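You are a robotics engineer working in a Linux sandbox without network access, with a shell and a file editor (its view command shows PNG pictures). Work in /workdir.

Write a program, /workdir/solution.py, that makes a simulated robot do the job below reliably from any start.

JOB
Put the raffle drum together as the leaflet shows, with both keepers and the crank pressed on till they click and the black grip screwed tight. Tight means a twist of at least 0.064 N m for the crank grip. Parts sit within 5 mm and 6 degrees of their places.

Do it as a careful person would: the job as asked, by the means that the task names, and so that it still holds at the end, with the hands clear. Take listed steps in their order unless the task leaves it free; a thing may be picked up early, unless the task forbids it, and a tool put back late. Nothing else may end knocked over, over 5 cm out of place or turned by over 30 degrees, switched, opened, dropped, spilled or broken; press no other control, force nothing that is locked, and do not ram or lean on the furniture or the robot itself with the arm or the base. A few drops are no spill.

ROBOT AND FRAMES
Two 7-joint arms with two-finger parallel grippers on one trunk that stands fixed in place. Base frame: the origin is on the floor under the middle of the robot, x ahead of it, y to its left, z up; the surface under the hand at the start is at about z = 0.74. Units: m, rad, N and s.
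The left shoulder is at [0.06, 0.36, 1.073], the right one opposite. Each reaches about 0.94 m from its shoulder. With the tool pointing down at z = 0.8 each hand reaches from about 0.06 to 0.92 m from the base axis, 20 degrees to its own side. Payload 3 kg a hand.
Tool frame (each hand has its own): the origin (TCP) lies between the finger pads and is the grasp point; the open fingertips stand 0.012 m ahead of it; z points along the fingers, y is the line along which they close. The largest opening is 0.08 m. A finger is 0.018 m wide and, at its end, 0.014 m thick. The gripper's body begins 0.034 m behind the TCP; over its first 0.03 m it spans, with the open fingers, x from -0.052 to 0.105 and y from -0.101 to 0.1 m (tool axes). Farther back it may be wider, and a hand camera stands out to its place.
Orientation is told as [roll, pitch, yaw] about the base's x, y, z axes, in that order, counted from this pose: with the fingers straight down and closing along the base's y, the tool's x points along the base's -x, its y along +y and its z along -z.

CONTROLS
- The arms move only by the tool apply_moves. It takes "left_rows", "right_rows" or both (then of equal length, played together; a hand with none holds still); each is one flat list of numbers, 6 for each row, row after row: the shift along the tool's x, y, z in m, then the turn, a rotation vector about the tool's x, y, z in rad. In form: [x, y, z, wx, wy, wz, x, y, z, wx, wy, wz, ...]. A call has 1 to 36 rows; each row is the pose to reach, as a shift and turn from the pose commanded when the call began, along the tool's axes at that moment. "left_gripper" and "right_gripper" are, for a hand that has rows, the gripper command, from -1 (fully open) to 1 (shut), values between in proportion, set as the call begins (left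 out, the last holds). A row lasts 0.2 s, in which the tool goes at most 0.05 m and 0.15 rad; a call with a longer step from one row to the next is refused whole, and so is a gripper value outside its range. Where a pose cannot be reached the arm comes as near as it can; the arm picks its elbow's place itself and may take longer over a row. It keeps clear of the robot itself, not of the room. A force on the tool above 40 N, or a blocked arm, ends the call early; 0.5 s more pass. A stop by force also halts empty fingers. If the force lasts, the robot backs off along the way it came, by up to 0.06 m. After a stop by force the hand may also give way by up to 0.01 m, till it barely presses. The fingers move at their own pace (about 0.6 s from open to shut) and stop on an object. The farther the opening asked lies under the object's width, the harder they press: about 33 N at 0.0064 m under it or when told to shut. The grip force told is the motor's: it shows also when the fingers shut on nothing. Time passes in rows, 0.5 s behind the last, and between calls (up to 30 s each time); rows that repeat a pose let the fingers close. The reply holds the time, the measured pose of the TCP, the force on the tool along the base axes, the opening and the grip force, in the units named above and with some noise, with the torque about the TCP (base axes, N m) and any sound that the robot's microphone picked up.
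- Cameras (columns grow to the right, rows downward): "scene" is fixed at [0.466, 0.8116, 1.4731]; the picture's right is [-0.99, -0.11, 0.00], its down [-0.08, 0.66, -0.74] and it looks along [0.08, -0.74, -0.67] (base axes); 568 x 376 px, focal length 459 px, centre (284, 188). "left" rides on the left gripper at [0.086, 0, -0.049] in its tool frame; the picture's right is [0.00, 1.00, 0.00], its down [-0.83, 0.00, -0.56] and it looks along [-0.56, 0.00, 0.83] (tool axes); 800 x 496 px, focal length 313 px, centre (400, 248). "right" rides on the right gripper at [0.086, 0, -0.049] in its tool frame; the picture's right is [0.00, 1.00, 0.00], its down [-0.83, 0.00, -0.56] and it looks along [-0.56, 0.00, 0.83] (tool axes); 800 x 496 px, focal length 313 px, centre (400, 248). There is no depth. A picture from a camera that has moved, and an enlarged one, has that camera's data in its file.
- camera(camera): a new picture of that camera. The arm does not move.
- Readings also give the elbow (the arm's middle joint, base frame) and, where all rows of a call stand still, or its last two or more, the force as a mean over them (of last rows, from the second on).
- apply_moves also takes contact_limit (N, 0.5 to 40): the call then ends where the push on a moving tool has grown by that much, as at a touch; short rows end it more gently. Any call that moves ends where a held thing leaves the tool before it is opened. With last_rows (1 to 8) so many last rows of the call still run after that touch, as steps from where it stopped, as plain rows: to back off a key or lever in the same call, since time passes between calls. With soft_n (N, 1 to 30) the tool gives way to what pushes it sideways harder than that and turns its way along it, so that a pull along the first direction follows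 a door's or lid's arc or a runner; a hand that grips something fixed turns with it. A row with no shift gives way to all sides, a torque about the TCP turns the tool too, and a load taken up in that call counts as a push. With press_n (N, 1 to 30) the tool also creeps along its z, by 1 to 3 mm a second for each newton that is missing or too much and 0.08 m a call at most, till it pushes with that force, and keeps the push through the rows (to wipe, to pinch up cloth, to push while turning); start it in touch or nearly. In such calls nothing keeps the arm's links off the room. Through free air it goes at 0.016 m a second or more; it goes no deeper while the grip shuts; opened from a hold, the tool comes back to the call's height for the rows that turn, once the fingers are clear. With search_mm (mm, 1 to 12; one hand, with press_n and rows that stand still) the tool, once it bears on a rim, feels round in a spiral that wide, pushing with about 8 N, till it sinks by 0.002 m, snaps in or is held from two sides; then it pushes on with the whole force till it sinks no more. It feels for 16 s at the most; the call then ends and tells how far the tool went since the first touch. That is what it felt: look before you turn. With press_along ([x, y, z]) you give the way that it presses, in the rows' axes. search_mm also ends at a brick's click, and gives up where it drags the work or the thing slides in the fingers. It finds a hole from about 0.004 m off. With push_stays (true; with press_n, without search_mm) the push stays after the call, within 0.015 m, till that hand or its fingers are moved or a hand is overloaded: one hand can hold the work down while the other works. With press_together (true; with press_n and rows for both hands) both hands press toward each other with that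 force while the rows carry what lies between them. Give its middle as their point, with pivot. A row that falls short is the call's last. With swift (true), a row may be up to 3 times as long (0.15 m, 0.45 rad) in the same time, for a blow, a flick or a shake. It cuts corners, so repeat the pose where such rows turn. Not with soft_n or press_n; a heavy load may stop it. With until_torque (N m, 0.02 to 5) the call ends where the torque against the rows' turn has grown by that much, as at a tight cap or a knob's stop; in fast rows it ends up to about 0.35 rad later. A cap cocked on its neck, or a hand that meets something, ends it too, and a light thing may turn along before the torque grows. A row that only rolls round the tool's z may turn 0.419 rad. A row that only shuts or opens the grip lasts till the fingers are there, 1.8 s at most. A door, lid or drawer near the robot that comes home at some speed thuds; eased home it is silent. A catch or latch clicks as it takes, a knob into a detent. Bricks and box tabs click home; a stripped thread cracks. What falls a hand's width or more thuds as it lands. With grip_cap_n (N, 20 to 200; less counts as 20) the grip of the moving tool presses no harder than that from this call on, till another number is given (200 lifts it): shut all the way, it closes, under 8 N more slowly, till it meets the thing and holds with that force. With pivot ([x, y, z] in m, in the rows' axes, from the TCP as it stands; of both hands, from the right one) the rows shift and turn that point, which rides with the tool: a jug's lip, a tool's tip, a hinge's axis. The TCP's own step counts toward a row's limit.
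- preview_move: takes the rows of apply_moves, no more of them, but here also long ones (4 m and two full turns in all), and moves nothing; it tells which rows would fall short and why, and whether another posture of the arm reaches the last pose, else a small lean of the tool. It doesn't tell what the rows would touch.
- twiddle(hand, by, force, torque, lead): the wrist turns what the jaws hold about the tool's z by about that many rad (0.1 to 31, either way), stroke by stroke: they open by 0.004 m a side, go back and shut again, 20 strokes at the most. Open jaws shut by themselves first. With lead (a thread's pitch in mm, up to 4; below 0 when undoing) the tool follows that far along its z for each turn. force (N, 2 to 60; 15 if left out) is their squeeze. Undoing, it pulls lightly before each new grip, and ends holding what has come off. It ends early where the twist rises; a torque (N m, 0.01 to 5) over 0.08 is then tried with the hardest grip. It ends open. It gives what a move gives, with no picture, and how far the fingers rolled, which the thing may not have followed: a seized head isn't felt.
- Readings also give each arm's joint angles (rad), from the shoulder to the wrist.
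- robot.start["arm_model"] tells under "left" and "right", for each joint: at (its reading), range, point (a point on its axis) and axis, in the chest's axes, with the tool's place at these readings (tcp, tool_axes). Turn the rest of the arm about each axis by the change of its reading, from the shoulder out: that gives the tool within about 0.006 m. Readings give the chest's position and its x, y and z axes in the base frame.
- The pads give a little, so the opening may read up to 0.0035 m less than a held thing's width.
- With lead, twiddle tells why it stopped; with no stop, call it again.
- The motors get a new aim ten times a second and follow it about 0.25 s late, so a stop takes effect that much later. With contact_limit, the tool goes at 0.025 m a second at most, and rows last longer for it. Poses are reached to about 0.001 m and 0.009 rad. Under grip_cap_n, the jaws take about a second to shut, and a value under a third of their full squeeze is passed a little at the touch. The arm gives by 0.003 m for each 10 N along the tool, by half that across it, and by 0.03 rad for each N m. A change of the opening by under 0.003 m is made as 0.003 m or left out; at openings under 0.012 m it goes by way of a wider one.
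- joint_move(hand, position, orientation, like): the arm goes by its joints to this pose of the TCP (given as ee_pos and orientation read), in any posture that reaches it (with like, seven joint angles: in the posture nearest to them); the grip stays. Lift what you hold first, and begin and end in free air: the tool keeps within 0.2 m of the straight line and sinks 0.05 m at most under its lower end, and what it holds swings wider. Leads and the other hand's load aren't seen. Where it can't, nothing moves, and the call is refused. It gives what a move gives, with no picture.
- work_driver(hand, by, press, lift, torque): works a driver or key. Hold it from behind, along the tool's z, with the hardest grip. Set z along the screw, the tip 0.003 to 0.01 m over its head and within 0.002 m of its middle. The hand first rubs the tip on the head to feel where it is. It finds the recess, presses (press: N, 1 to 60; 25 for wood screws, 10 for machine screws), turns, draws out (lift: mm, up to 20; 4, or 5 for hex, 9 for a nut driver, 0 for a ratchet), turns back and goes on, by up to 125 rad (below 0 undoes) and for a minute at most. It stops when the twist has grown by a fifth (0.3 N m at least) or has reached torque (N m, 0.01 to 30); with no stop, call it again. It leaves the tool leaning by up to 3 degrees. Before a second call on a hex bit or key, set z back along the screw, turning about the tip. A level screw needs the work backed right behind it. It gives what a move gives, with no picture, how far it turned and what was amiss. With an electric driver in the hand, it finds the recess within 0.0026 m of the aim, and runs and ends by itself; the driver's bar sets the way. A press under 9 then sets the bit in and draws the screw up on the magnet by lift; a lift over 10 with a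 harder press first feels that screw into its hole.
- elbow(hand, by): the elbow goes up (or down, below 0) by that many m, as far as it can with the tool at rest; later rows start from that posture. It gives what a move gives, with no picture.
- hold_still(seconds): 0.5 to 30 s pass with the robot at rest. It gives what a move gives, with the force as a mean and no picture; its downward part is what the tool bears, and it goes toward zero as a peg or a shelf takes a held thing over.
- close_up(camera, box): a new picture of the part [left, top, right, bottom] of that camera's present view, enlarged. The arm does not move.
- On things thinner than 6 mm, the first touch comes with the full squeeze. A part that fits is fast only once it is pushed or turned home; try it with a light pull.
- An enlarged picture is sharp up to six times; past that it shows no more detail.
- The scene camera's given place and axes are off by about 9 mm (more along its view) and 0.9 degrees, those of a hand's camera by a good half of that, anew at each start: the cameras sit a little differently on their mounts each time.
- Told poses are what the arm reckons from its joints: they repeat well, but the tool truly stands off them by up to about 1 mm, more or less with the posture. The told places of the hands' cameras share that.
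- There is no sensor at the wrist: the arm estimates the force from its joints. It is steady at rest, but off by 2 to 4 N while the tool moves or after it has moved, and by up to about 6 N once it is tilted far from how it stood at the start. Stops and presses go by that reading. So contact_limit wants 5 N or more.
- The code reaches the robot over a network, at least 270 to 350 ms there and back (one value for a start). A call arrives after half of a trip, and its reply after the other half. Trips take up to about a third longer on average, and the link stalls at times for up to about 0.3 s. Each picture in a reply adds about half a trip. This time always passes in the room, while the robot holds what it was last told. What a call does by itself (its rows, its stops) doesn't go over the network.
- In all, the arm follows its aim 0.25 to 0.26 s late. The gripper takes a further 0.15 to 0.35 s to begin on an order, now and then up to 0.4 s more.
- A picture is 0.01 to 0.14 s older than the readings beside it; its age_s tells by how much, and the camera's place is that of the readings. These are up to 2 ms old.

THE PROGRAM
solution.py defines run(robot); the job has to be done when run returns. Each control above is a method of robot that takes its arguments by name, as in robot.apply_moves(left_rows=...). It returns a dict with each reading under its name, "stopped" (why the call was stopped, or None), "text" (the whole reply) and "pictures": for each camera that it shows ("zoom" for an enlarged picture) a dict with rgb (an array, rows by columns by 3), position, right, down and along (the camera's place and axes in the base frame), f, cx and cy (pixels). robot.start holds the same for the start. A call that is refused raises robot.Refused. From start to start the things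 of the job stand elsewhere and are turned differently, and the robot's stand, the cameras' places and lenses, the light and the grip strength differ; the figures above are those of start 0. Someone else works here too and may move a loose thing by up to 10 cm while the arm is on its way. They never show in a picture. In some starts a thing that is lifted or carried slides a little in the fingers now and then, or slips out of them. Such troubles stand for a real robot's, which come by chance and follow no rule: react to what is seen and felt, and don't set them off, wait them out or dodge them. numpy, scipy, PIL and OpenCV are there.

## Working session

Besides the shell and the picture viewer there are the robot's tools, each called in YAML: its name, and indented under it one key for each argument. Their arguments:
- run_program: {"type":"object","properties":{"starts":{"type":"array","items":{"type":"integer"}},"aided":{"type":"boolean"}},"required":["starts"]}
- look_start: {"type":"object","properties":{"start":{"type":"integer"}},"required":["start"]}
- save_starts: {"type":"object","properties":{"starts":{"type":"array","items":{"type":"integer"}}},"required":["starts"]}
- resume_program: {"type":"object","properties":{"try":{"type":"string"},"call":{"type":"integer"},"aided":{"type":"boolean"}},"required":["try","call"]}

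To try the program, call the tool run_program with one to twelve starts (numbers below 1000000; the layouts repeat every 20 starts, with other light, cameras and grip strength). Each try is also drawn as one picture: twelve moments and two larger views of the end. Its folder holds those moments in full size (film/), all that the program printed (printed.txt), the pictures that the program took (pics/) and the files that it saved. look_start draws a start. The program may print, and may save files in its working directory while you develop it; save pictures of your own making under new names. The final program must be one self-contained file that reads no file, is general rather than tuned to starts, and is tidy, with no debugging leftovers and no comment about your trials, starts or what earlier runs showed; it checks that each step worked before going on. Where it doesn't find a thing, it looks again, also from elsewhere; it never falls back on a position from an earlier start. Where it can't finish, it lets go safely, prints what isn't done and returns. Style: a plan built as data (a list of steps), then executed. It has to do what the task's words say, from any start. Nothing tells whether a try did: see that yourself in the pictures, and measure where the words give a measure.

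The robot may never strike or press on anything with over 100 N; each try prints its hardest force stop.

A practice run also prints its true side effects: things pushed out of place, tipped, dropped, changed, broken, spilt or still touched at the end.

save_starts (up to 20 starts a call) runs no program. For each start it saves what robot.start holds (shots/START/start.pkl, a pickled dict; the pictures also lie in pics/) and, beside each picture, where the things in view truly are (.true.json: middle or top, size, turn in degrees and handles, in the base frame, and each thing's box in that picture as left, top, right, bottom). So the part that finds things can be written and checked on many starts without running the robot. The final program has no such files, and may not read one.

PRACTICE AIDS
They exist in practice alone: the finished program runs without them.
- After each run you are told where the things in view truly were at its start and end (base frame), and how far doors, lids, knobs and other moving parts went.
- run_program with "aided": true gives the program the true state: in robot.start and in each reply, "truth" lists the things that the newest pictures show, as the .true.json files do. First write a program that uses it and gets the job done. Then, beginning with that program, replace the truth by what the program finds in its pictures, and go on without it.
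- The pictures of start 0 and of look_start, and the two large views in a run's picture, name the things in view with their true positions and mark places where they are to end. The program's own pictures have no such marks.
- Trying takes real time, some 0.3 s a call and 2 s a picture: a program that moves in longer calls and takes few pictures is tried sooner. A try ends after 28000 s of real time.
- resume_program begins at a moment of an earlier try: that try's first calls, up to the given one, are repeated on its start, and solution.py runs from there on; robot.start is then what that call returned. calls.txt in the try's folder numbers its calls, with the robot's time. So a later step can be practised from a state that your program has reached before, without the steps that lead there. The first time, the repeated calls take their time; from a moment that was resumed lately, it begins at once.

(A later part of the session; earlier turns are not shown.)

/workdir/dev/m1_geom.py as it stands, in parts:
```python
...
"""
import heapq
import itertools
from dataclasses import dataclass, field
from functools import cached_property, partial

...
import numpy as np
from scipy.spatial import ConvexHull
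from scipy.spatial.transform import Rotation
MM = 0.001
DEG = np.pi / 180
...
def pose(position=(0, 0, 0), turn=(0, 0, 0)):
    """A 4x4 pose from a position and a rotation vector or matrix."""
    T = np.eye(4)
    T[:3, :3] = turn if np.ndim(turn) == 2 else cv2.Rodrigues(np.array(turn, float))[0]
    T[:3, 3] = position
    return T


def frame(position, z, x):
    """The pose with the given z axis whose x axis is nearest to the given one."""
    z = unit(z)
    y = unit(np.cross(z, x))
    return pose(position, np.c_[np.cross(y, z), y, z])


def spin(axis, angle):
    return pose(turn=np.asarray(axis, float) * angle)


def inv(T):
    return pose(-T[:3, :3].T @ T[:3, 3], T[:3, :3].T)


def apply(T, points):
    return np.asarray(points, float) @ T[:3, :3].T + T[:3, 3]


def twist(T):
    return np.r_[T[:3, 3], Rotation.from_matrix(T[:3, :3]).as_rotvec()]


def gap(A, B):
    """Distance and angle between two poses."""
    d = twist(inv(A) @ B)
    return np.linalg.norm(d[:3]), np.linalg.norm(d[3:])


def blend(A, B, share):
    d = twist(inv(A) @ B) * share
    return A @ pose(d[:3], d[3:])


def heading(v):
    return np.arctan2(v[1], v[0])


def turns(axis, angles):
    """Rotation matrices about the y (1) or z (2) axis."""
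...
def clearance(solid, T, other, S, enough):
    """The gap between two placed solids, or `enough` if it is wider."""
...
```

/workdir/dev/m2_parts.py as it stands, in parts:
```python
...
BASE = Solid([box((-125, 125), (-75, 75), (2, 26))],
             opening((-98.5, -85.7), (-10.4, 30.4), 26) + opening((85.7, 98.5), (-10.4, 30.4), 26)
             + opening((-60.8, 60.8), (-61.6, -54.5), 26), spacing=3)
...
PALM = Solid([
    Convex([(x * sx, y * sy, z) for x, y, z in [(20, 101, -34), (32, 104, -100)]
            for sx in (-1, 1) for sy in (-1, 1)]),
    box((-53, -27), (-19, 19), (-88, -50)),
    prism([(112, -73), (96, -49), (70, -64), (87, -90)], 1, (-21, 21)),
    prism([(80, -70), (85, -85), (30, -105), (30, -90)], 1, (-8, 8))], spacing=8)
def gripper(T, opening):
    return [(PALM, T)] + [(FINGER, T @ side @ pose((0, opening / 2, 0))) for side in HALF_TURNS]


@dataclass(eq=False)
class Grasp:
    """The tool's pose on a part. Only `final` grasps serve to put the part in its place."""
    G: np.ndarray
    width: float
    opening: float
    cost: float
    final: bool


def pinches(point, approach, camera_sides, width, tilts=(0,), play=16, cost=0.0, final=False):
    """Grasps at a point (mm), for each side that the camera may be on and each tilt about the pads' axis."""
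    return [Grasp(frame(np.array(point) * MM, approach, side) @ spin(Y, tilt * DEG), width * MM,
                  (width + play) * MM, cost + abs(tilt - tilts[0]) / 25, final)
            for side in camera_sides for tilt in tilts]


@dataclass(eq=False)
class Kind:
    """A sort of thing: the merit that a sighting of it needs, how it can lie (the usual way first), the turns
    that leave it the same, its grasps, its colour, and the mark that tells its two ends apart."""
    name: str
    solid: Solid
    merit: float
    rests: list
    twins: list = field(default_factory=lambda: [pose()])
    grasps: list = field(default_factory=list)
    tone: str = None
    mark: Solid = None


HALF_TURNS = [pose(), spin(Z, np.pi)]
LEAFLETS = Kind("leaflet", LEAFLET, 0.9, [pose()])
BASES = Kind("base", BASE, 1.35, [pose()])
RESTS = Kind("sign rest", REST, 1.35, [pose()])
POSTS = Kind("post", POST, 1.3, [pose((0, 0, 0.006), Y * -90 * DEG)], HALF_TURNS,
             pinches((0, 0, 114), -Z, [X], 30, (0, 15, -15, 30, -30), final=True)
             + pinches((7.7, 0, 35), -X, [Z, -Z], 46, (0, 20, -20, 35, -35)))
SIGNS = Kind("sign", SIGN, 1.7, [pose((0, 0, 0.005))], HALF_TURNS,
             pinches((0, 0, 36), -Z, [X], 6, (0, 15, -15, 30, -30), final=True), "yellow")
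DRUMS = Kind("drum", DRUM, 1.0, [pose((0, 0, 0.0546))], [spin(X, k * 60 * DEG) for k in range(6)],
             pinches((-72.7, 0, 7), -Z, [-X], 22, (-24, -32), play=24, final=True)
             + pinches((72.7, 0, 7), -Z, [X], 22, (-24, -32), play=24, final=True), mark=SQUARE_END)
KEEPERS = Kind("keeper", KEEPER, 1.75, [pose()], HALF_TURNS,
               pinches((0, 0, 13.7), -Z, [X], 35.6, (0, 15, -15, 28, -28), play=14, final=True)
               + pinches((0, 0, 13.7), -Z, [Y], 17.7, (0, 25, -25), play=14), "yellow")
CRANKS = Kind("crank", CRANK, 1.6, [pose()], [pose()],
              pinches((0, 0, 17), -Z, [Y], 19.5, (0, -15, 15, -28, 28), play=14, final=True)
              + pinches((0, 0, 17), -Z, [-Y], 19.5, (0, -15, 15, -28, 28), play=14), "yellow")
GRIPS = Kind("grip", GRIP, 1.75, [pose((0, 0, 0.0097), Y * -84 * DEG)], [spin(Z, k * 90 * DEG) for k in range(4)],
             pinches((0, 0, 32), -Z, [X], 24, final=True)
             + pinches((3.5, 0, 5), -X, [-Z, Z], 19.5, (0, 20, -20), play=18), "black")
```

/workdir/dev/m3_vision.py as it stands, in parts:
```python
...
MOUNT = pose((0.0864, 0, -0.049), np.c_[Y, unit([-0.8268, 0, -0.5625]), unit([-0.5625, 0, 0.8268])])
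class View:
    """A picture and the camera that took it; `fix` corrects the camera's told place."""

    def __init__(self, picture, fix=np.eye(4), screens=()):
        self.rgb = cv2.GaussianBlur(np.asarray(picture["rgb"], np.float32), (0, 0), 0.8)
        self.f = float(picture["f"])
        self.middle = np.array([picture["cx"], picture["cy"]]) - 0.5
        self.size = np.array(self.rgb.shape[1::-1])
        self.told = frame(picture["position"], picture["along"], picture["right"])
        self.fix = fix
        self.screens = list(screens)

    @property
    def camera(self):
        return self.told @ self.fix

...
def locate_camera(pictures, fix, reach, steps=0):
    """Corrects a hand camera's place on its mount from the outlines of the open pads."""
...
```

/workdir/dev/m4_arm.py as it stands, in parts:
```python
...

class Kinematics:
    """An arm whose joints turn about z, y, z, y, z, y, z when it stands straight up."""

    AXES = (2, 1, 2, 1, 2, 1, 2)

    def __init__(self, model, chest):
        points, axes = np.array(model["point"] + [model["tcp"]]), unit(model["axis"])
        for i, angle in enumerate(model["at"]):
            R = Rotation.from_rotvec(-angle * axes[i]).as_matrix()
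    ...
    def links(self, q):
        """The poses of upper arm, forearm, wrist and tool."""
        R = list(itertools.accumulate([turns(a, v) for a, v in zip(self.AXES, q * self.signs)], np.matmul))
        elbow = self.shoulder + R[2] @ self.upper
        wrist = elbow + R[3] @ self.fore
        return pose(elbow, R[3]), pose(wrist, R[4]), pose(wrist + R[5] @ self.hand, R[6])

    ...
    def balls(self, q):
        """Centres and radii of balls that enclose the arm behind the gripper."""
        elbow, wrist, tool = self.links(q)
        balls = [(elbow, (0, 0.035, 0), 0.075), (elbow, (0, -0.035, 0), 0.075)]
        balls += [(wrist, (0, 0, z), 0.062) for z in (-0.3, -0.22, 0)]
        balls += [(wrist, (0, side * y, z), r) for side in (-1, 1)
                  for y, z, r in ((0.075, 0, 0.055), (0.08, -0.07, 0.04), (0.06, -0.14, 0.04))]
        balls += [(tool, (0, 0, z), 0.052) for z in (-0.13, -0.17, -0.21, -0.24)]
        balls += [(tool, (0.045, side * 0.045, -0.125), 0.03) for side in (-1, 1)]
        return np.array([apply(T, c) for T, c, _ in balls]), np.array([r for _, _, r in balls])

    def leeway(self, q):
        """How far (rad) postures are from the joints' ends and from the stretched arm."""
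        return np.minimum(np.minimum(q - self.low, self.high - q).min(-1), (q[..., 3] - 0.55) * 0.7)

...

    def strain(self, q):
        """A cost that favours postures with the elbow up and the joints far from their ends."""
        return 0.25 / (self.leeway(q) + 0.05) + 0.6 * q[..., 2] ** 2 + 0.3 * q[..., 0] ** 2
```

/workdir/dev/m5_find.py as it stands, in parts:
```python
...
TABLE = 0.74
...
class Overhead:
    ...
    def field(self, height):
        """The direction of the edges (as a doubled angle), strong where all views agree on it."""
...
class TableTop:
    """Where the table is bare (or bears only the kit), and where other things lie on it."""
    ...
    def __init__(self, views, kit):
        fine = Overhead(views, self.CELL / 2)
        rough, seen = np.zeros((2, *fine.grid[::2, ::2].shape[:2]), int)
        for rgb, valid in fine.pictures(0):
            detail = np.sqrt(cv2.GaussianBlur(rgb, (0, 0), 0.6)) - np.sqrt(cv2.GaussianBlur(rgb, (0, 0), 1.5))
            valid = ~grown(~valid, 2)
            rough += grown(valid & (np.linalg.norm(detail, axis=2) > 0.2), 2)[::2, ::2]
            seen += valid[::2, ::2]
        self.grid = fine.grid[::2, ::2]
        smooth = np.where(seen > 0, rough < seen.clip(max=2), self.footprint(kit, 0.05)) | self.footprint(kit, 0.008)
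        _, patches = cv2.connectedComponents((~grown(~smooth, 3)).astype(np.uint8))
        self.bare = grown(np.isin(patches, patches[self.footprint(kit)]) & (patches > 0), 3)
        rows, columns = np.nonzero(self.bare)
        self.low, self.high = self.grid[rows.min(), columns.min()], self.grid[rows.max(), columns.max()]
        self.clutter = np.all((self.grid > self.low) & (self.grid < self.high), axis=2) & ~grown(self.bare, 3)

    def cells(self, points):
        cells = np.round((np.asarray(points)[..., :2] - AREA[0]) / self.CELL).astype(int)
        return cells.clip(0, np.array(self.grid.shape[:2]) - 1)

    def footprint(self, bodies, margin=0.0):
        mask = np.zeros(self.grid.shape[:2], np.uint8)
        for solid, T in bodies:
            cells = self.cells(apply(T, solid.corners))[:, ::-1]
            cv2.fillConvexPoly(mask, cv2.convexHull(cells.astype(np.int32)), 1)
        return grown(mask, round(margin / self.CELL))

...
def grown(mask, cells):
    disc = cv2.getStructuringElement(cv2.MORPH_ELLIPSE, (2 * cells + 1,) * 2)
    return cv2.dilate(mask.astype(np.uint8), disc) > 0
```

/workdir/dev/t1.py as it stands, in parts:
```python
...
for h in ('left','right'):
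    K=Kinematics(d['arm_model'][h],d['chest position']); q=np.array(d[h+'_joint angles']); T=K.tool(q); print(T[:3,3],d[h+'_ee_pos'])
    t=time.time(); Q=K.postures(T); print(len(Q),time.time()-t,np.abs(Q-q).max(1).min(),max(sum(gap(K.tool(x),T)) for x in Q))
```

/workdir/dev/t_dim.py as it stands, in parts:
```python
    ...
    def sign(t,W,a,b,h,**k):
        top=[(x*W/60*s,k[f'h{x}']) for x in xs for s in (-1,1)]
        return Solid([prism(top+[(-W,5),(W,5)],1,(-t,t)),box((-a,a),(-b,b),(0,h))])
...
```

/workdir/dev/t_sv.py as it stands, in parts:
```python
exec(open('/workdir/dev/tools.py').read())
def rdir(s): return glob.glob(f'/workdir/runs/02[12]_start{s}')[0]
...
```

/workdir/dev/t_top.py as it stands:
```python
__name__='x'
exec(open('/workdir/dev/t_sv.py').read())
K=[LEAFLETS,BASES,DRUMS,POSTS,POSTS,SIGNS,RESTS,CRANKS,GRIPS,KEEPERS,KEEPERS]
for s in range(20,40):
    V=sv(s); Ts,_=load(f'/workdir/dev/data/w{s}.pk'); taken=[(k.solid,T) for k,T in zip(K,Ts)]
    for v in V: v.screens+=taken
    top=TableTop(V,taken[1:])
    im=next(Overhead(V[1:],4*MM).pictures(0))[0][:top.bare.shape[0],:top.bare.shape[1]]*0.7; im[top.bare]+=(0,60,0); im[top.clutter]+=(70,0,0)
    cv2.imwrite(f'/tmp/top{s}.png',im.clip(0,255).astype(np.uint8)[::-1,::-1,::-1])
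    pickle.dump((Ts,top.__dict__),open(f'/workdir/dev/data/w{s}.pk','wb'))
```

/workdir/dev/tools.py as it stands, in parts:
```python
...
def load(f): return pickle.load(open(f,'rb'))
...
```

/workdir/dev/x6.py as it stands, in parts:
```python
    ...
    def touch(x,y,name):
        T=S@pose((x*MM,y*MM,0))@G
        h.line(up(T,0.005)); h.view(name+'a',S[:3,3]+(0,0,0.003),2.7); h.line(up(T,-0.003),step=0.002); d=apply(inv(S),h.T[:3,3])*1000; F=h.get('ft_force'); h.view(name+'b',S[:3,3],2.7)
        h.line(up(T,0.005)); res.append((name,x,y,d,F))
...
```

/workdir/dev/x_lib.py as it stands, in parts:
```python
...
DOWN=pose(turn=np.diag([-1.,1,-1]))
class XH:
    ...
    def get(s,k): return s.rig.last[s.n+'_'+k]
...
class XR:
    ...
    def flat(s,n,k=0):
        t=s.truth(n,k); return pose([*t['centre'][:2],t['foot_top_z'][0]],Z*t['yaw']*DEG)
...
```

View /workdir/pics/a.png

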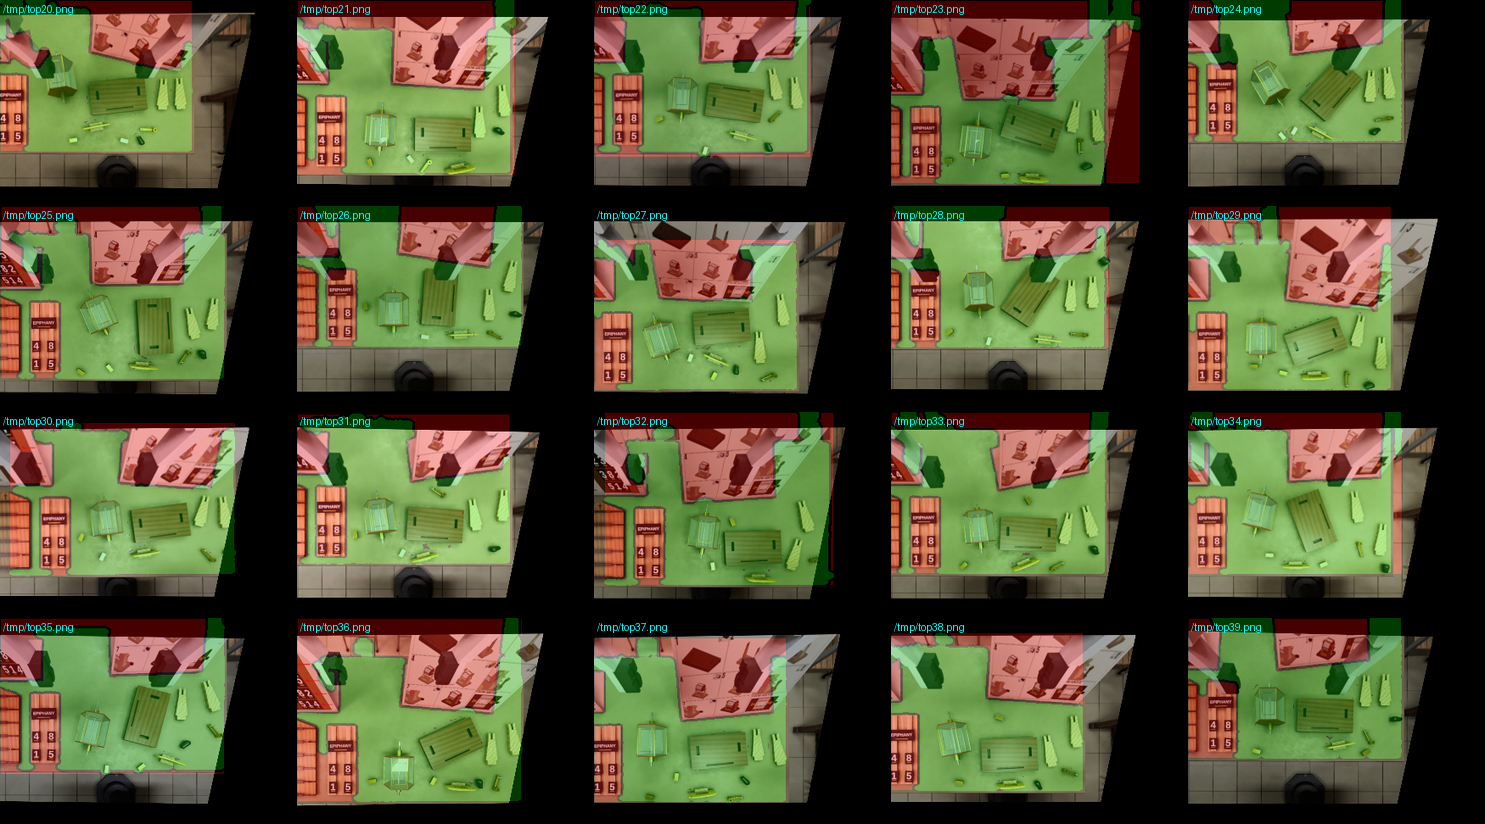

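```bash
cd /workdir && python3 - <<'EOF'
p='/workdir/dev/m5_find.py'; s=open(p).read()
a=s.index("        rows, columns = np.nonzero(self.bare)"); b=s.index("    def cells(")
s=s[:a]+'''        rows, columns = (np.flatnonzero(count > 0.35 * count.max()) for count in map(self.bare.sum, (1, 0)))
        top = np.zeros_like(self.bare)
        top[rows[0]:rows[-1], columns[0]:columns[-1]] = True
        self.front = self.grid[rows[0], 0, 0]
        self.clutter = top & grown(~grown(self.bare, 5), 2)

'''+s[b:]
open(p,'w').write(s)

p='/workdir/dev/m3_vision.py'; s=open(p).read()
s=s.replace('''    """A picture and the camera that took it; `fix` corrects the camera's told place."""

    def __init__(self, picture, fix=np.eye(4), screens=()):''','''    """A picture and the camera that took it; `fix` corrects the camera's told place.

    `scene` names the placed solids that may hide one another in it."""

    def __init__(self, picture, fix):''').replace("        self.screens = list(screens)\n",'''        self.scene = {}

    def onto(self, thing):
        """The same view, in which all but that thing are screens."""
        view = copy.copy(self)
        view.scene = {name: body for name, body in self.scene.items() if name is not thing}
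        return view

    @property
    def screens(self):
        return self.scene.values()
''')
open(p,'w').write(s)
p='/workdir/dev/m1_geom.py'; s=open(p).read()
s=s.replace("import heapq","import copy\nimport heapq").replace("from scipy.spatial import","from scipy.sparse import coo_matrix\nfrom scipy.sparse.csgraph import dijkstra\nfrom scipy.spatial import")
open(p,'w').write(s)

p='/workdir/dev/m4_arm.py'; s=open(p).read()
s=s.replace('''        return np.array([apply(T, c) for T, c, _ in balls]), np.array([r for _, _, r in balls])''','''        return np.array([(*apply(T, centre), radius) for T, centre, radius in balls])''')
s=s.replace('"""The poses of upper arm, forearm, wrist and tool."""','"""The poses of elbow, wrist and tool."""')
s=s.replace('''class Kinematics:''','''DOWN = pose(turn=np.diag([-1.0, 1, -1]))


class Setback(Exception):
    """A check has failed; the step may be tried again."""


class Kinematics:''')
s=s.replace('''    def strain(self, q):''','''    def nearest(self, T, q, leeway=0.05):
        """The posture for T that the arm takes when it comes from q on a short way, or None."""
        Q = self.postures(T, leeway)
        distance = np.linalg.norm(Q - q, axis=1)
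        if len(Q) and distance.min() < 0.5 + np.dot(gap(self.tool(q), T), (7, 1.5)):
            return Q[distance.argmin()]

    def easiest(self, T):
        Q = self.postures(T)
        return Q[self.strain(Q).argmin()]

    def strain(self, q):''')
s+='''

class Arm:
    """One arm with its gripper and camera. It keeps count of the pose last commanded, since rows start there."""

    def __init__(self, robot, name, readings):
        self.robot, self.name, self.readings = robot, name, readings
        self.kin = Kinematics(readings["arm_model"][name], readings["chest position"])
        self.side = np.sign(self.kin.shoulder[1])
        self.parked = self.kin.easiest(pose((0.36, 0.5 * self.side, 1.12)) @ DOWN)
        self.fix = np.eye(4)
        self.aim = self.T
        self.grasp = self.load = self.way_out = None

    def reading(self, name):
        return np.array(self.readings[f"{self.name}_{name}"])

    @property
    def T(self):
        return pose(self.reading("ee_pos"), Rotation.from_euler("xyz", self.reading("orientation")).as_matrix()) @ DOWN

    @property
    def q(self):
        return self.reading("joint angles")

    @property
    def width(self):
        return float(self.reading("width"))

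    def resistance(self, way):
        return -self.reading("ft_force") @ way

    def call(self, control, **arguments):
        reply = control(**arguments)
        self.readings.update(reply)
        if reply["stopped"]:
            self.aim = self.T
        if self.load and self.width < self.grasp.width / 3:
            thing, self.load, self.grasp = self.load, None, None
            thing.lose()
            raise Setback(f"the {thing.kind.name} slipped out of the fingers")
        return reply

    def follow(self, poses, pace=25 * MM, touch=None):
        """Goes through the poses on straight lines. With `touch` (N), tells whether a touch ended it."""
        path = [self.aim]
        for T in poses:
            start = path[-1]
            count = int(np.ceil(max(*np.divide(gap(start, T), (pace, 0.085)), 1)))
            path += [blend(start, T, (i + 1) / count) for i in range(count)]
        options = {"contact_limit": touch} if touch else {}
        for first in range(1, len(path), 36):
            rows = [twist(inv(self.aim) @ T) for T in path[first:first + 36]]
            self.aim = path[first:first + 36][-1]
            stopped = self.call(self.robot.apply_moves, **{f"{self.name}_rows": np.ravel(rows).tolist()},
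                                **options)["stopped"]
            if stopped and not touch:
                raise Setback(f"the {self.name} arm was stopped: {stopped}")
            if stopped:
                return True
            if np.any(np.greater(gap(self.T, self.aim), (0.025, 0.12))):
                self.swing(self.q)
                raise Setback(f"the {self.name} arm fell short of its aim")
        return False

    def jaws(self, opening):
        command = float(np.clip(1 - opening / 0.04, -1, 1))
        self.call(self.robot.apply_moves, **{f"{self.name}_rows": [0.0] * 6, f"{self.name}_gripper": command})

    def swing(self, q, splits=3):
        """Goes to a posture by the joints, in parts that are short enough to be accepted."""
        if np.abs(q - self.q)[:6].max() < 0.9:
            T = self.kin.tool(q)
            R = (T @ DOWN)[:3, :3]
            yaw = heading(R[:, 0])
            R = turns(2, -yaw) @ R
            angles = [np.arctan2(-R[1, 2], R[1, 1]), np.arctan2(-R[2, 0], R[0, 0]), yaw]
            before, self.aim = self.aim, T
            try:
                stopped = self.call(self.robot.joint_move, hand=self.name, position=T[:3, 3].tolist(),
                                    orientation=np.array(angles).tolist(), like=q.tolist())["stopped"]
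                if stopped:
                    raise Setback(f"the {self.name} arm was stopped: {stopped}")
                return
            except self.robot.Refused as refusal:
                self.aim, splits = before, splits - 1
                if splits < 0:
                    raise Setback(f"the {self.name} arm refused a move: {refusal}") from None
        self.swing((self.q + q) / 2, splits)
        self.swing(q, splits)

    def picture(self, points=None, zoom=4):
        """The camera's whole picture, or the part of it around some points, enlarged."""
        if points is not None:
            whole = self.robot.start["pictures"][self.name]
            size = np.array(whole["rgb"].shape[1::-1])
            local = apply(inv(self.T @ MOUNT @ self.fix), points)
            pixels = (whole["f"] * local[:, :2] / np.maximum(local[:, 2:], 1e-3) + size / 2).clip(0, size)
            half = size / 2 * max(1 / zoom, *(np.ptp(pixels, axis=0) + 50) / size)
            if half[0] < 0.45 * size[0]:
                middle = ((pixels.min(0) + pixels.max(0)) / 2).clip(half, size - half)
                part = np.r_[middle - half, middle + half].clip(0, np.r_[size, size]).tolist()
                return self.robot.close_up(camera=self.name, box=part)["pictures"]["zoom"]
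        return self.robot.camera(camera=self.name)["pictures"][self.name]

    def calibrate(self):
        """Finds how the camera sits on its mount; tells whether that worked."""
        self.jaws(0.08)
        self.fix, _ = locate_camera([self.picture()], np.eye(4), 4 * MM, steps=4)
        pads = [self.picture(apply(self.T, [(0, y, 0.002)]), zoom=5) for y in (-0.045, 0.045)]
        self.fix, score = locate_camera(pads, self.fix, 1 * MM)
        return score > 0.8
'''
open(p,'w').write(s)
p='/workdir/dev/m2_parts.py'; s=open(p).read()
s+='''

@dataclass(eq=False)
class Joint:
    """How a part goes onto its host: down the z axis of one of the seats, the last `depth` mm of it in touch.

    `play` is how far it may sit off its seat (mm and degrees, its own axes)."""
    part: Kind
    host: Kind
    seats: list
    depth: float
    play: tuple
    fastening: str = "loose"
    steadied: bool = False


MORTISE = Joint(POSTS, BASES, [pose((x, 0.010, 0.026)) for x in (-0.092, 0.092)], 19, (1, 1, 1, 0.5, 1.5, 0.7))
SLOT = Joint(SIGNS, BASES, [pose((0, -0.058, 0.017))], 9, (1, 1, 1, 3, 1, 1))
FORKS = Joint(DRUMS, BASES, [pose((0, 0.010, 0.126))], 35, (1, 1, 1, 15, 0.4, 0.4))
FORK_TOP = Joint(KEEPERS, POSTS, [pose((0, 0, 0.113))], 11, (1, 1, 1, 1, 1, 1), "click")
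SQUARE = Joint(CRANKS, DRUMS, [frame((0.103, 0, 0), X, Y)], 17, (1, 1, 1, 0.5, 0.5, 10), "click", steadied=True)
STUD = Joint(GRIPS, CRANKS, [pose((0, -0.055, 0.009))], 11, (1, 1, 2, 1, 1, 0.01), "thread", steadied=True)


@dataclass(eq=False)
class Thing:
    """A thing and its place: on the table, in an arm's fingers or on its host (the `parent`); None if unknown."""
    kind: Kind
    place: np.ndarray = None
    parent: object = None
    joint: Joint = None
    seat: np.ndarray = None

    @property
    def T(self):
        return self.place if self.parent is None else self.parent.T @ self.place

    @T.setter
    def T(self, T):
        self.place = T if self.parent is None else inv(self.parent.T) @ T

    @property
    def body(self):
        return self.kind.solid, self.T

    def lose(self):
        self.place = self.parent = self.joint = self.seat = None
'''
open(p,'w').write(s)
EOF
cat > dev/m6_plan.py <<'EOF'


# ---------------------------------------------------------------- planning moves

BACK = pose((0, 0, -0.07))
LIFT = 0.05
FIRST_TURN = 4.4


@dataclass
class Obstacles:
    """Placed solids, each with the berth that it is given, and balls (x, y, z, radius)."""
    bodies: list
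    balls: np.ndarray = field(default_factory=lambda: np.zeros((0, 4)))

    def with_arm(self, arm, q, opening):
        hand = [(*body, 8 * MM) for body in gripper(arm.kin.tool(q), opening)]
        return Obstacles(self.bodies + hand, np.vstack([self.balls, arm.kin.balls(q) + (0, 0, 0, 0.015)]))

    def gap_to(self, bodies, enough=0.03):
        for solid, T in bodies:
            for other, S, berth in self.bodies:
                berth += 2 * MM * (solid is PALM)
                enough = clearance(solid, T, other, S, enough + berth) - berth
                if enough < 0:
                    return enough
            enough = np.min(solid.distance(apply(inv(T), self.balls[:, :3])) - self.balls[:, 3], initial=enough)
        return enough

    def gap_to_balls(self, balls):
        centres, radii = balls[:, :3], balls[:, 3]
        gaps = [centres[:, 2] - TABLE - TableTop.CLUTTER]
        gaps += [solid.distance(apply(inv(T), centres)) - berth for solid, T, berth in self.bodies]
        gaps += [np.linalg.norm(centres - ball[:3], axis=1) - ball[3] for ball in self.balls]
        return np.min(np.array(gaps) - radii)


@dataclass(eq=False)
class Move:
    """A hand's visit to a part at the pose T, with its postures there, drawn back empty, and lifted."""
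    arm: Arm
    grasp: Grasp
    T: np.ndarray
    cost: float
    at: np.ndarray
    back: np.ndarray
    lifted: np.ndarray = None
    action: str = None
    detail: object = None

    def meant(self, action, detail=None, cost=0.0):
        return replace(self, action=action, detail=detail, cost=self.cost + cost)


def cheapest(moves):
    return min(filter(None, moves), key=lambda move: move.cost, default=None)


class Bench:
    """What is known of the table, the things on it and the two arms."""

    def __init__(self, arms, kinds):
        self.arms = arms
        self.things = [Thing(kind) for kind in kinds]
        self.top = None

    def the(self, kind):
        return next(thing for thing in self.things if thing.kind is kind)

    def placed(self):
        return [thing for thing in self.things if thing.place is not None]

    def lying(self):
        """The parts that lie loose."""
        return [thing for thing in self.placed() if thing.kind.grasps and thing.parent is None]

    def mounted(self, kind=None):
        return [thing for thing in self.things if thing.joint and kind in (None, thing.kind)]

    def free_seats(self, joint):
        return [(host, seat) for host in self.things if host.kind is joint.host for seat in joint.seats
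                if not any(thing.parent is host and thing.seat is seat for thing in self.things)]

    def other(self, arm):
        return self.arms[arm is self.arms[0]]

    def over_table(self, bodies):
        points = np.vstack([apply(T, solid.probes) for solid, T in bodies])
        return np.min(self.top.height(points) if self.top else points[:, 2] - TABLE)


class Planner:
    """Finds moves that keep `leeway` (rad) in the joints and a `berth` round all that isn't being worked on."""

    def __init__(self, bench, leeway=0.1, berth=2 * MM):
        self.bench, self.leeway, self.berth = bench, leeway, berth

    def obstacles(self, *ignored):
        def berth(thing):
            return 0 if thing.joint else self.berth + 10 * MM * (thing.kind is LEAFLETS)
        return Obstacles([(*thing.body, berth(thing)) for thing in self.bench.placed() if thing not in ignored])

    def reach(self, arm, grasp, T, obstacles, lift=None, roll=0.0):
        """The visit with that grasp, during which the part moves by `lift` or the tool rolls; None if it can't be."""
        kin, tool = arm.kin, T @ grasp.G
        if np.linalg.norm(tool[:3, 3] - kin.shoulder) > 1 or tool[2, 2] > 0.3:
            return None
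        Q = kin.postures(tool, self.leeway)
        rolled = Q + np.eye(7)[6] * roll * kin.signs[6]
        fits = kin.leeway(rolled) > self.leeway
        if not fits.any():
            return None
        Q, strain = Q[fits], np.maximum(kin.strain(Q[fits]), kin.strain(rolled[fits]))
        ends = [tool @ BACK] + ([] if lift is None else [pose(lift) @ tool])
        room = 0.012
        for P in [tool, *(blend(tool, end, share) for end in ends for share in (0.25, 0.55, 1)), *rolling(tool, roll)]:
            hand = gripper(P, grasp.opening)
            if self.bench.over_table(hand) < 0.8 * MM or (room := obstacles.gap_to(hand, room)) < 0:
                return None
        for i in np.argsort(strain)[::8][:6]:
            postures = [Q[i]] + [kin.nearest(end, Q[i], self.leeway) for end in ends]
            if all(q is not None and obstacles.gap_to_balls(kin.balls(q)) > 5 * MM for q in postures):
                return Move(arm, grasp, T, strain[i] + grasp.cost + 1 - room / 0.012, *postures)

    def picks(self, thing, obstacles):
        for arm, grasp, twin in itertools.product(self.bench.arms, thing.kind.grasps, thing.kind.twins):
            yield self.reach(arm, grasp, thing.T @ twin, obstacles, LIFT * Z)

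    def seating(self, arm, grasp, joint, S, obstacles):
        """The visit that puts a part on the seat at S."""
        lift = S[:3, 2] * (joint.depth * MM + LIFT)
        if joint.fastening == "thread":
            return cheapest(self.reach(arm, grasp, S @ spin(Z, a * DEG), obstacles, lift, FIRST_TURN)
                            for a in range(0, 360, 15))
        return cheapest(self.reach(arm, grasp, S @ twin, obstacles, lift) for twin in joint.part.twins)

    def hold(self, arm, obstacles):
        """The visit that steadies the drum by the hub at its round end."""
        axle = self.bench.the(BASES).T @ FORKS.seats[0]
        return cheapest(self.reach(arm, grasp, axle, obstacles) for grasp in HUB_HOLDS)

    def turning(self, arm, crank, angle, obstacles):
        """The visit that turns the crank by its hub; near a half turn it may go either way round."""
        angles = [a for a in (angle, angle - np.copysign(2 * np.pi, angle)) if abs(a) < 3.8]
        moves = [(self.reach(arm, grasp, crank, obstacles, roll=-a), a) for grasp in CRANK_HOLDS for a in angles]
        return cheapest(move.meant("turn", a) for move, a in moves if move)

    def workable(self, joint):
        """Whether a part can be had and fitted with the base where it is (and, for the crank, all that follows)."""
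        bench = self.bench
        parts = [thing for thing in bench.placed() if thing.kind is joint.part and not thing.joint]
        fixed = self.obstacles(*parts, *bench.lying())

        def seats(arm, joint, poses):
            return any(self.seating(arm, grasp, joint, S, fixed)
                       for S in poses for grasp in joint.part.grasps if grasp.final)

        def serves(arm):
            if joint.steadied:
                raised = bench.the(BASES).T @ FORKS.seats[0] @ spin(X, np.pi) @ SQUARE.seats[0]
                if not (self.turning(arm, raised, np.pi, fixed) and self.hold(bench.other(arm), fixed)
                        and seats(arm, STUD, [raised @ STUD.seats[0]])):
                    return False
            return joint is STUD or seats(arm, joint, [host.T @ seat for host, seat in bench.free_seats(joint)])

        return any(map(serves, bench.arms)) and any(
            part.parent or any(self.picks(part, self.obstacles(part))) for part in parts)

    def spots(self, thing, keep_out):
        """Poses in which a part could be laid down, on bare table and well apart from all else."""
        top, solid = self.bench.top, thing.kind.solid
        others = [other.body for other in self.bench.placed() if other is not thing]
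        spare = top.space(others + list(keep_out)) - solid.radius
        merit = spare.clip(max=0.06) - 0.2 * np.linalg.norm(top.grid - (0.48, 0), axis=2)
        merit[spare < 0.012] = -np.inf
        for _ in range(6):
            if np.isfinite(merit.max()):
                spot = top.grid[np.unravel_index(merit.argmax(), merit.shape)]
                merit[np.linalg.norm(top.grid - spot, axis=2) < 0.09] = -np.inf
                for rest, yaw in itertools.product(thing.kind.rests, range(0, 360, 45)):
                    if apply(rest, solid.corners)[:, 2].min() < 1 * MM:
                        middle = apply(rest, solid.centre) * (1, 1, 0)
                        yield pose((*spot, TABLE), Z * yaw * DEG) @ pose(-middle) @ rest

    def route(self, thing, joint=None, keep_out=()):
        """The cheapest picks, hand-overs and put-downs that bring a part to a seat, or else out of the way."""
        bench, kind = self.bench, thing.kind
        obstacles = self.obstacles(thing)
        holds = list(itertools.product(bench.arms, kind.grasps))
        places = [thing.T, *self.spots(thing, keep_out)]
        meetings = [pose((max(0.46, bench.top.front + 0.13), y, z), R.as_matrix())
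                    for y, z in ((0, 0.94), (0, 1.05), (-0.1, 0.94), (0.1, 0.94), (0, 1.13))
                    for R in Rotation.create_group("O")]

        @cache
        def offer(hold, meeting):
            P = meetings[meeting]
            return obstacles.gap_to([(kind.solid, P)]) > 0.02 and self.reach(*hold, P, obstacles)

        def hand_over(giver, taker):
            for twin in kind.twins:
                if not fit_together(giver[1], taker[1], twin):
                    continue
                for first in range(0, len(meetings), 24):
                    moves = []
                    for given in filter(None, (offer(giver, first + i) for i in range(24))):
                        crowd = obstacles.with_arm(given.arm, given.at, given.grasp.width)
                        crowd.bodies = obstacles.bodies
                        taken = self.reach(*taker, given.T @ twin, crowd)
                        moves.append(taken and taken.meant("hand over", given, given.cost + first / 60))
                    if any(moves):
                        return cheapest(moves)

        def visit(action, hold, place):
            move = cheapest(self.reach(*hold, places[place] @ twin, obstacles, LIFT * Z) for twin in kind.twins)
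            return move and move.meant(action)

        def seat(hold):
            moves = [(self.seating(*hold, joint, host.T @ S, obstacles), (host, S))
                     for host, S in bench.free_seats(joint)]
            return cheapest(move.meant("seat", where) for move, where in moves if move)

        endings = {hold: seat(hold) for hold in holds if joint and hold[1].final
                   and (not joint.steadied or self.hold(bench.other(hold[0]), obstacles))}
        endings = {hold: move for hold, move in endings.items() if move}

        def still_to_pay(state):
            if not joint:
                return 0
            return endings[state].cost if state in endings else min(m.cost for m in endings.values()) + (
                1.5 if isinstance(state, int) else 6)

        def options(state):
            """The next states, each with its toll, the least that its move may cost, and the search for that."""
            if isinstance(state, int):
                return [(hold, 0, 1.5 + hold[1].cost, partial(visit, "pick", hold, state)) for hold in holds]
            return ([(hold, 3, 3 + hold[1].cost + state[1].cost, partial(hand_over, state, hold))
                     for hold in holds if hold[0] is not state[0]]
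                    + [(place, 4, 1.5, partial(visit, "put", state, place)) for place in range(1, len(places))])

        order, done = itertools.count(), set()
        queue = [(0, 0, 0, (thing.parent, thing.parent.grasp) if thing.parent else 0, [], None)]
        while queue and (endings or not joint):
            _, _, cost, state, moves, search_move = heapq.heappop(queue)
            if state in done:
                continue
            if search_move:
                least, move = search_move[0], search_move[1]()
                if move:
                    cost += max(move.cost, least)
                    heapq.heappush(queue, (cost + still_to_pay(state), -next(order), cost, state, moves + [move], None))
                continue
            if state is None or not joint and isinstance(state, int) and state > 0:
                return moves
            done.add(state)
            if state in endings:
                heapq.heappush(queue, (cost + endings[state].cost, -next(order), 0, None, moves + [endings[state]], None))
            for after, toll, least, look_for in options(state):
                heapq.heappush(queue, (cost + toll + least + still_to_pay(after), next(order), cost + toll, after,
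                                       moves, (least, look_for)))

    def base_path(self, joint):
        """The cheapest way to slide the base over bare table to where the joint can be worked on with ease."""
        bench, top = self.bench, self.bench.top
        base = bench.the(BASES)
        start, stride = base.T, 4
        movable = [part for part in bench.lying() if part.kind is not SIGNS and self.route(part)]
        fixed = [thing for thing in bench.placed() if thing.parent is None and thing not in (base, *movable)]
        cell = top.cells(start[:3, 3])
        thinned = np.s_[cell[0] % stride::stride, cell[1] % stride::stride]

        def space_round_base(things):
            space, layers = top.space([thing.body for thing in things]), []
            for k in range(18):
                shape = top.footprint([(BASE, pose((*top.grid[40, 40], 0), start[:3, :3]) @ spin(Z, k * 10 * DEG))])
                layers.append(cv2.erode(space, shape[:81, :81].astype(np.uint8))[thinned])
            return np.array(layers * 2)

        free, centres = space_round_base(fixed), top.grid[thinned] - top.grid[tuple(cell)] + start[:2, 3]
        origin = (0, *(cell // stride))
        toll = 1 + (0.035 - free).clip(min=0) ** 2 * 1e4 + 2 * (space_round_base(movable) < np.minimum(free, 0.02))
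        toll[(free < min(0.01, max(free[origin], top.CELL))) | (np.abs(centres[..., 1]) > 0.35)
             | (centres[..., 0] > max(0.74, start[0, 3] + 0.02))] = np.inf
        toll[origin] = 1
        nodes, edges = np.arange(toll.size).reshape(toll.shape), []
        for step in list(itertools.product((-1, 0, 1), repeat=3))[:13]:
            weight = (toll + np.roll(toll, step, (0, 1, 2))) * np.linalg.norm(np.multiply(step, (1.2, 1, 1)))
            edges.append(np.array([weight, nodes, np.roll(nodes, step, (0, 1, 2))])[:, np.isfinite(weight)])
        weights, *ends = np.hstack(edges)
        costs, before = dijkstra(coo_matrix((weights, np.array(ends, int)), (toll.size,) * 2), directed=False,
                                 indices=nodes[origin], return_predecessors=True)

        def place(node):
            k, i, j = np.unravel_index(node, toll.shape)
            return pose((*centres[i, j], start[2, 3]), start[:3, :3]) @ spin(Z, k * 10 * DEG)

        goals = nodes[:, origin[1] % 2::2, origin[2] % 2::2].ravel()
        goals = sorted(goals[np.isfinite(costs[goals])], key=lambda node: costs[node] + 6 * toll.flat[node])
        try:
            for judge in (Planner(bench, 0.25, 12 * MM), self):
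                for goal in goals[1:]:
                    base.T = place(goal)
                    if judge.workable(joint):
                        path = [goal]
                        while before[path[0]] >= 0:
                            path.insert(0, before[path[0]])
                        return [place(node) for node in path]
        finally:
            base.T = start

    def drag(self, path):
        """The visit to a post by which the base can be led farthest along the path."""
        bench, moves = self.bench, []
        base = bench.the(BASES)
        others = self.obstacles(base, *bench.mounted())
        for arm, post, grasp in itertools.product(bench.arms, bench.mounted(POSTS), POST_HOLDS):
            move = self.reach(arm, grasp, post.T, self.obstacles(post))
            q, count = move and move.at, 0
            while q is not None and count + 1 < len(path):
                tool = path[count + 1] @ post.place @ grasp.G
                q = arm.kin.nearest(tool, q, 0.2)
                if (q is None or arm.kin.nearest(tool @ BACK, q, 0.15) is None
                        or min(others.gap_to(gripper(tool, grasp.opening)), others.gap_to_balls(arm.kin.balls(q))) < 0.008):
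                    break
                count += 1
            if count:
                moves.append(move.meant("drag", (post, path[1:count + 1]), -5 * count))
        return cheapest(moves)

    def way(self, arm, goal):
        """Postures through which the arm can swing to the goal, clear of all else."""
        bench, kin, other = self.bench, arm.kin, self.bench.other(arm)
        obstacles = self.obstacles(arm.load).with_arm(other, other.q, other.width)

        def room(q):
            tool = kin.tool(q)
            bodies = gripper(tool, arm.width) + ([(arm.load.kind.solid, tool @ arm.load.place)] if arm.load else [])
            return min(obstacles.gap_to(bodies), bench.over_table(bodies), obstacles.gap_to_balls(kin.balls(q)))

        def raised(q, height):
            for pull in (0, 0.1, 0.2):
                T = kin.tool(q)
                T[:3, 3] += (*pull * (kin.shoulder - T[:3, 3])[:2], max(height - T[2, 3], 0))
                if (posture := kin.nearest(T, q)) is not None:
                    return posture
            return q

        ends = [(q, 0.7 * room(q) - 1 * MM) for q in (arm.q, goal)]

        def lack(way, bearable):
            worst = 0
            for a, b in zip([arm.q] + way, way):
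                for q in np.linspace(a, b, int(np.abs(b - a) @ (12, 12, 10, 10, 6, 6, 4)) + 2)[1:]:
                    wanted = min(0.025, *(gap + 0.04 * np.abs(q - end).max() for end, gap in ends))
                    worst = max(worst, wanted - room(q))
                    if worst > bearable:
                        return True
            return False

        ways = [[goal]]
        for height in (0.93, 1.02, 1.1, 1.2):
            up, over = raised(arm.q, height), raised(goal, height)
            ways += [[over, goal], [up, goal], [up, over, goal]]
        ways += [[up, arm.parked, over, goal], [arm.parked, goal]]
        for bearable, way in itertools.product((0, 8 * MM, 16 * MM), ways):
            if not lack(way, bearable):
                return [b for a, b in zip([arm.q] + way, way) if np.abs(b - a).max() > 0.02]
        raise Setback(f"the {arm.name} arm has no clear way")


def rolling(tool, roll):
    return [tool @ spin(Z, a) for a in np.linspace(0, roll, int(abs(roll) / 0.2) + 1)[1:]]


def fit_together(first, second, twin):
    """Whether two hands can hold one part with these grasps, and each can come and go while the other holds."""
    grasps = [(first, first.G), (second, twin @ second.G)]
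    return all(Obstacles([(*body, 0) for body in gripper(G, holding.width)]).gap_to(
        gripper(blend(H, H @ BACK, share), moving.opening)) > 3 * MM
        for (holding, G), (moving, H) in (grasps, grasps[::-1]) for share in (0, 0.3, 0.6, 1))
EOF
sed -i 's/from dataclasses import dataclass, field/from dataclasses import dataclass, field, replace/; s/from functools import cached_property, partial/from functools import cache, cached_property, partial/' dev/m1_geom.py
python3 - <<'EOF'
p='/workdir/dev/m2_parts.py'; s=open(p).read()
s=s.replace('''

@dataclass(eq=False)
class Joint:''','''
POST_HOLDS = pinches((0, 0, 105), -Z, [X, -X], 30, (0, 15, -15, 30, -30), play=20)
HUB_HOLDS = pinches((-72.7, 0, 7), -Z, [-X], 22, (-24, -32), play=24)
CRANK_HOLDS = pinches((0, 0, 18), -Z, [Y, -Y], 19.5, play=14)


@dataclass(eq=False)
class Joint:''')
open(p,'w').write(s)
EOF
cat > dev/t_plan.py <<'EOF'
# planning-only walk through the job on surveyed layouts
exec(open('/workdir/dev/tools.py').read())
import time
cv2.setNumThreads(1)
K=[LEAFLETS,BASES,DRUMS,POSTS,POSTS,SIGNS,RESTS,CRANKS,GRIPS,KEEPERS,KEEPERS]
class FA(Arm):
    @property
    def T(s): return s.kin.tool(s.q)
    def put(s,q,w=None):
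        s.readings[s.name+'_joint angles']=q
        if w is not None: s.readings[s.name+'_width']=w
def mk(s):
    st=load(f'/workdir/shots/{s%20}/start.pkl'); arms=[FA(None,n,st) for n in ('left','right')]
    b=Bench(arms,K); Ts,top=load(f'/workdir/dev/data/w{20+s%20}.pk')
    for t,T in zip(b.things,Ts): t.place=T
    b.top=TableTop.__new__(TableTop); b.top.__dict__=top
    for a in arms: a.put(a.parked)
    if s>=20:
        rng=np.random.default_rng(s)
        for t in b.things:
            if t.kind in (LEAFLETS,SIGNS,RESTS): continue
            for _ in range(60):
                c=pose(apply(t.T,t.kind.solid.centre)); a=rng.uniform(-np.pi,np.pi)*(1 if t.kind not in (POSTS,DRUMS) or s>=1000 else 0.1)
                T=pose((*rng.uniform(-0.06,0.06,2),0))@c@spin(Z,a)@inv(c)@t.T
                if b.top.space([o.body for o in b.things if o is not t])[b.top.footprint([(t.kind.solid,T)])].min()>0.018: t.place=T; break
    return b
def desc(m,kind): return '%s:%s%d(%.1f)'%(m.action[:4],m.arm.name[0].upper(),kind.grasps.index(m.grasp),m.cost)
def walk(s,ways=True):
    b=mk(s); P=Planner(b); out=[]; base=b.the(BASES); t00=time.time()
    def go(a,q,w):
        if ways:
            try:
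                a.put(a.q,w); n=len(P.way(a,q))
                if n>3: out.append('way%d'%n)
            except Setback: out.append('NOWAY')
        a.put(q,w)
    def do(t,r,joint):
        for m in r:
            a=m.arm; o=b.other(a); out.append(desc(m,t.kind))
            if m.action!='hand over': go(o,o.parked,None)
            if m.action=='pick': go(a,m.back,m.grasp.opening); a.put(m.lifted,m.grasp.width)
            elif m.action=='hand over':
                go(o,m.detail.at,None); go(a,m.back,m.grasp.opening); a.put(m.at,m.grasp.width); o.put(m.detail.back,m.detail.grasp.opening); o.load=o.grasp=None
            else: go(a,m.lifted,None); a.put(m.back,m.grasp.opening); a.load=a.grasp=None; t.parent=None; t.place=m.T
            if m.action in('pick','hand over'): t.parent=a; t.place=inv(m.grasp.G); a.load=t; a.grasp=m.grasp
            if m.action=='seat': t.parent,t.seat=m.detail; t.place=t.seat; t.joint=joint
    def aside(zone):
        for t in b.lying():
            if Obstacles([(*z,0) for z in zone]).gap_to([t.body])<0.012:
                r=P.route(t,None,zone); out.append('ASIDE '+t.kind.name)
                if not r: out.append('FAIL'); continue
                do(t,r,None)
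    for joint in (MORTISE,MORTISE,SLOT,FORKS,FORK_TOP,FORK_TOP,SQUARE,STUD):
        t0=time.time(); out.append('|'+joint.part.name)
        for _ in range(4):
            if P.workable(joint): break
            path=P.base_path(joint)
            if not path: out.append('FAIL NOPATH'); break
            out.append('SHIFT %s>%s n%d'%(*['(%.2f,%.2f,%.0f)'%(*T[:2,3],heading(T[:3,0])/DEG) for T in (path[0],path[-1])],len(path)-1))
            aside([(BASE,T) for T in path[1:]])
            m=P.drag(path)
            if not m: out.append('FAIL NODRAG'); break
            out.append('drag%s%d'%(m.arm.name[0],len(m.detail[1]))); base.T=m.detail[1][-1]
            for a in b.arms: a.put(a.parked)
        if joint is STUD:
            c=b.the(CRANKS); m=cheapest(P.turning(a,c.T,np.pi,P.obstacles(c,*b.lying())) for a in b.arms)
            if not m: out.append('FAIL NOTURN'); break
            out.append('turn(%.1f)'%m.cost)
            aside([x for T in rolling(c.T@m.grasp.G,-m.detail) for x in gripper(T,0.03)])
            d=b.the(DRUMS); d.place=d.place@spin(X,np.pi)
        rs=[(t,P.route(t,joint)) for t in b.lying() if t.kind is joint.part]; rs=[x for x in rs if x[1]]
        if not rs: out.append('FAIL'); break
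        t,r=min(rs,key=lambda x:sum(m.cost for m in x[1])); dt=time.time()-t0
        do(t,r,joint)
        if dt>5: out.append('[%.0fs]'%dt)
    print(s,' '.join(out),'%.0fs'%(time.time()-t00),flush=True)
    return b
if len(sys.argv)>1 and sys.argv[1].isdigit():
    for s in map(int,sys.argv[1:]): walk(s,not os.environ.get('NOWAYS'))
EOF
sed -i 's/v=View(p,fix); v.screens=.*/v=View(p,fix); v.scene=dict(enumerate(gripper(v.tool,0.08)[1:]))/' dev/t_sv.py; sed -i 's/for v in V: v.screens+=taken/for v in V: v.scene.update(enumerate(taken,10))/' dev/t_top.py
export OMP_NUM_THREADS=1 OPENBLAS_NUM_THREADS=1; python3 --version; python3 dev/t_top.py; timeout 500 python3 dev/t_plan.py 1 0
```

```text
Python 3.13.15
1 |post pick:R5(0.3) hand:L0(1.3) NOWAY seat:L0(0.4) |post FAIL NOPATH FAIL 4s
0 |post pick:R5(0.7) hand:L0(0.8) seat:L0(0.3) |post pick:R5(0.4) hand:L0(0.8) seat:L0(0.4) |sign pick:L0(0.4) seat:L0(0.3) |drum pick:L0(0.4) seat:L0(0.9) |keeper pick:L0(0.4) seat:L0(0.5) |keeper pick:L0(0.5) seat:L0(0.6) |crank pick:R0(0.3) seat:R0(0.8) |grip FAIL NOPATH turn(0.7) pick:L1(0.3) hand:R0(1.1) seat:R0(0.5) 7s
```

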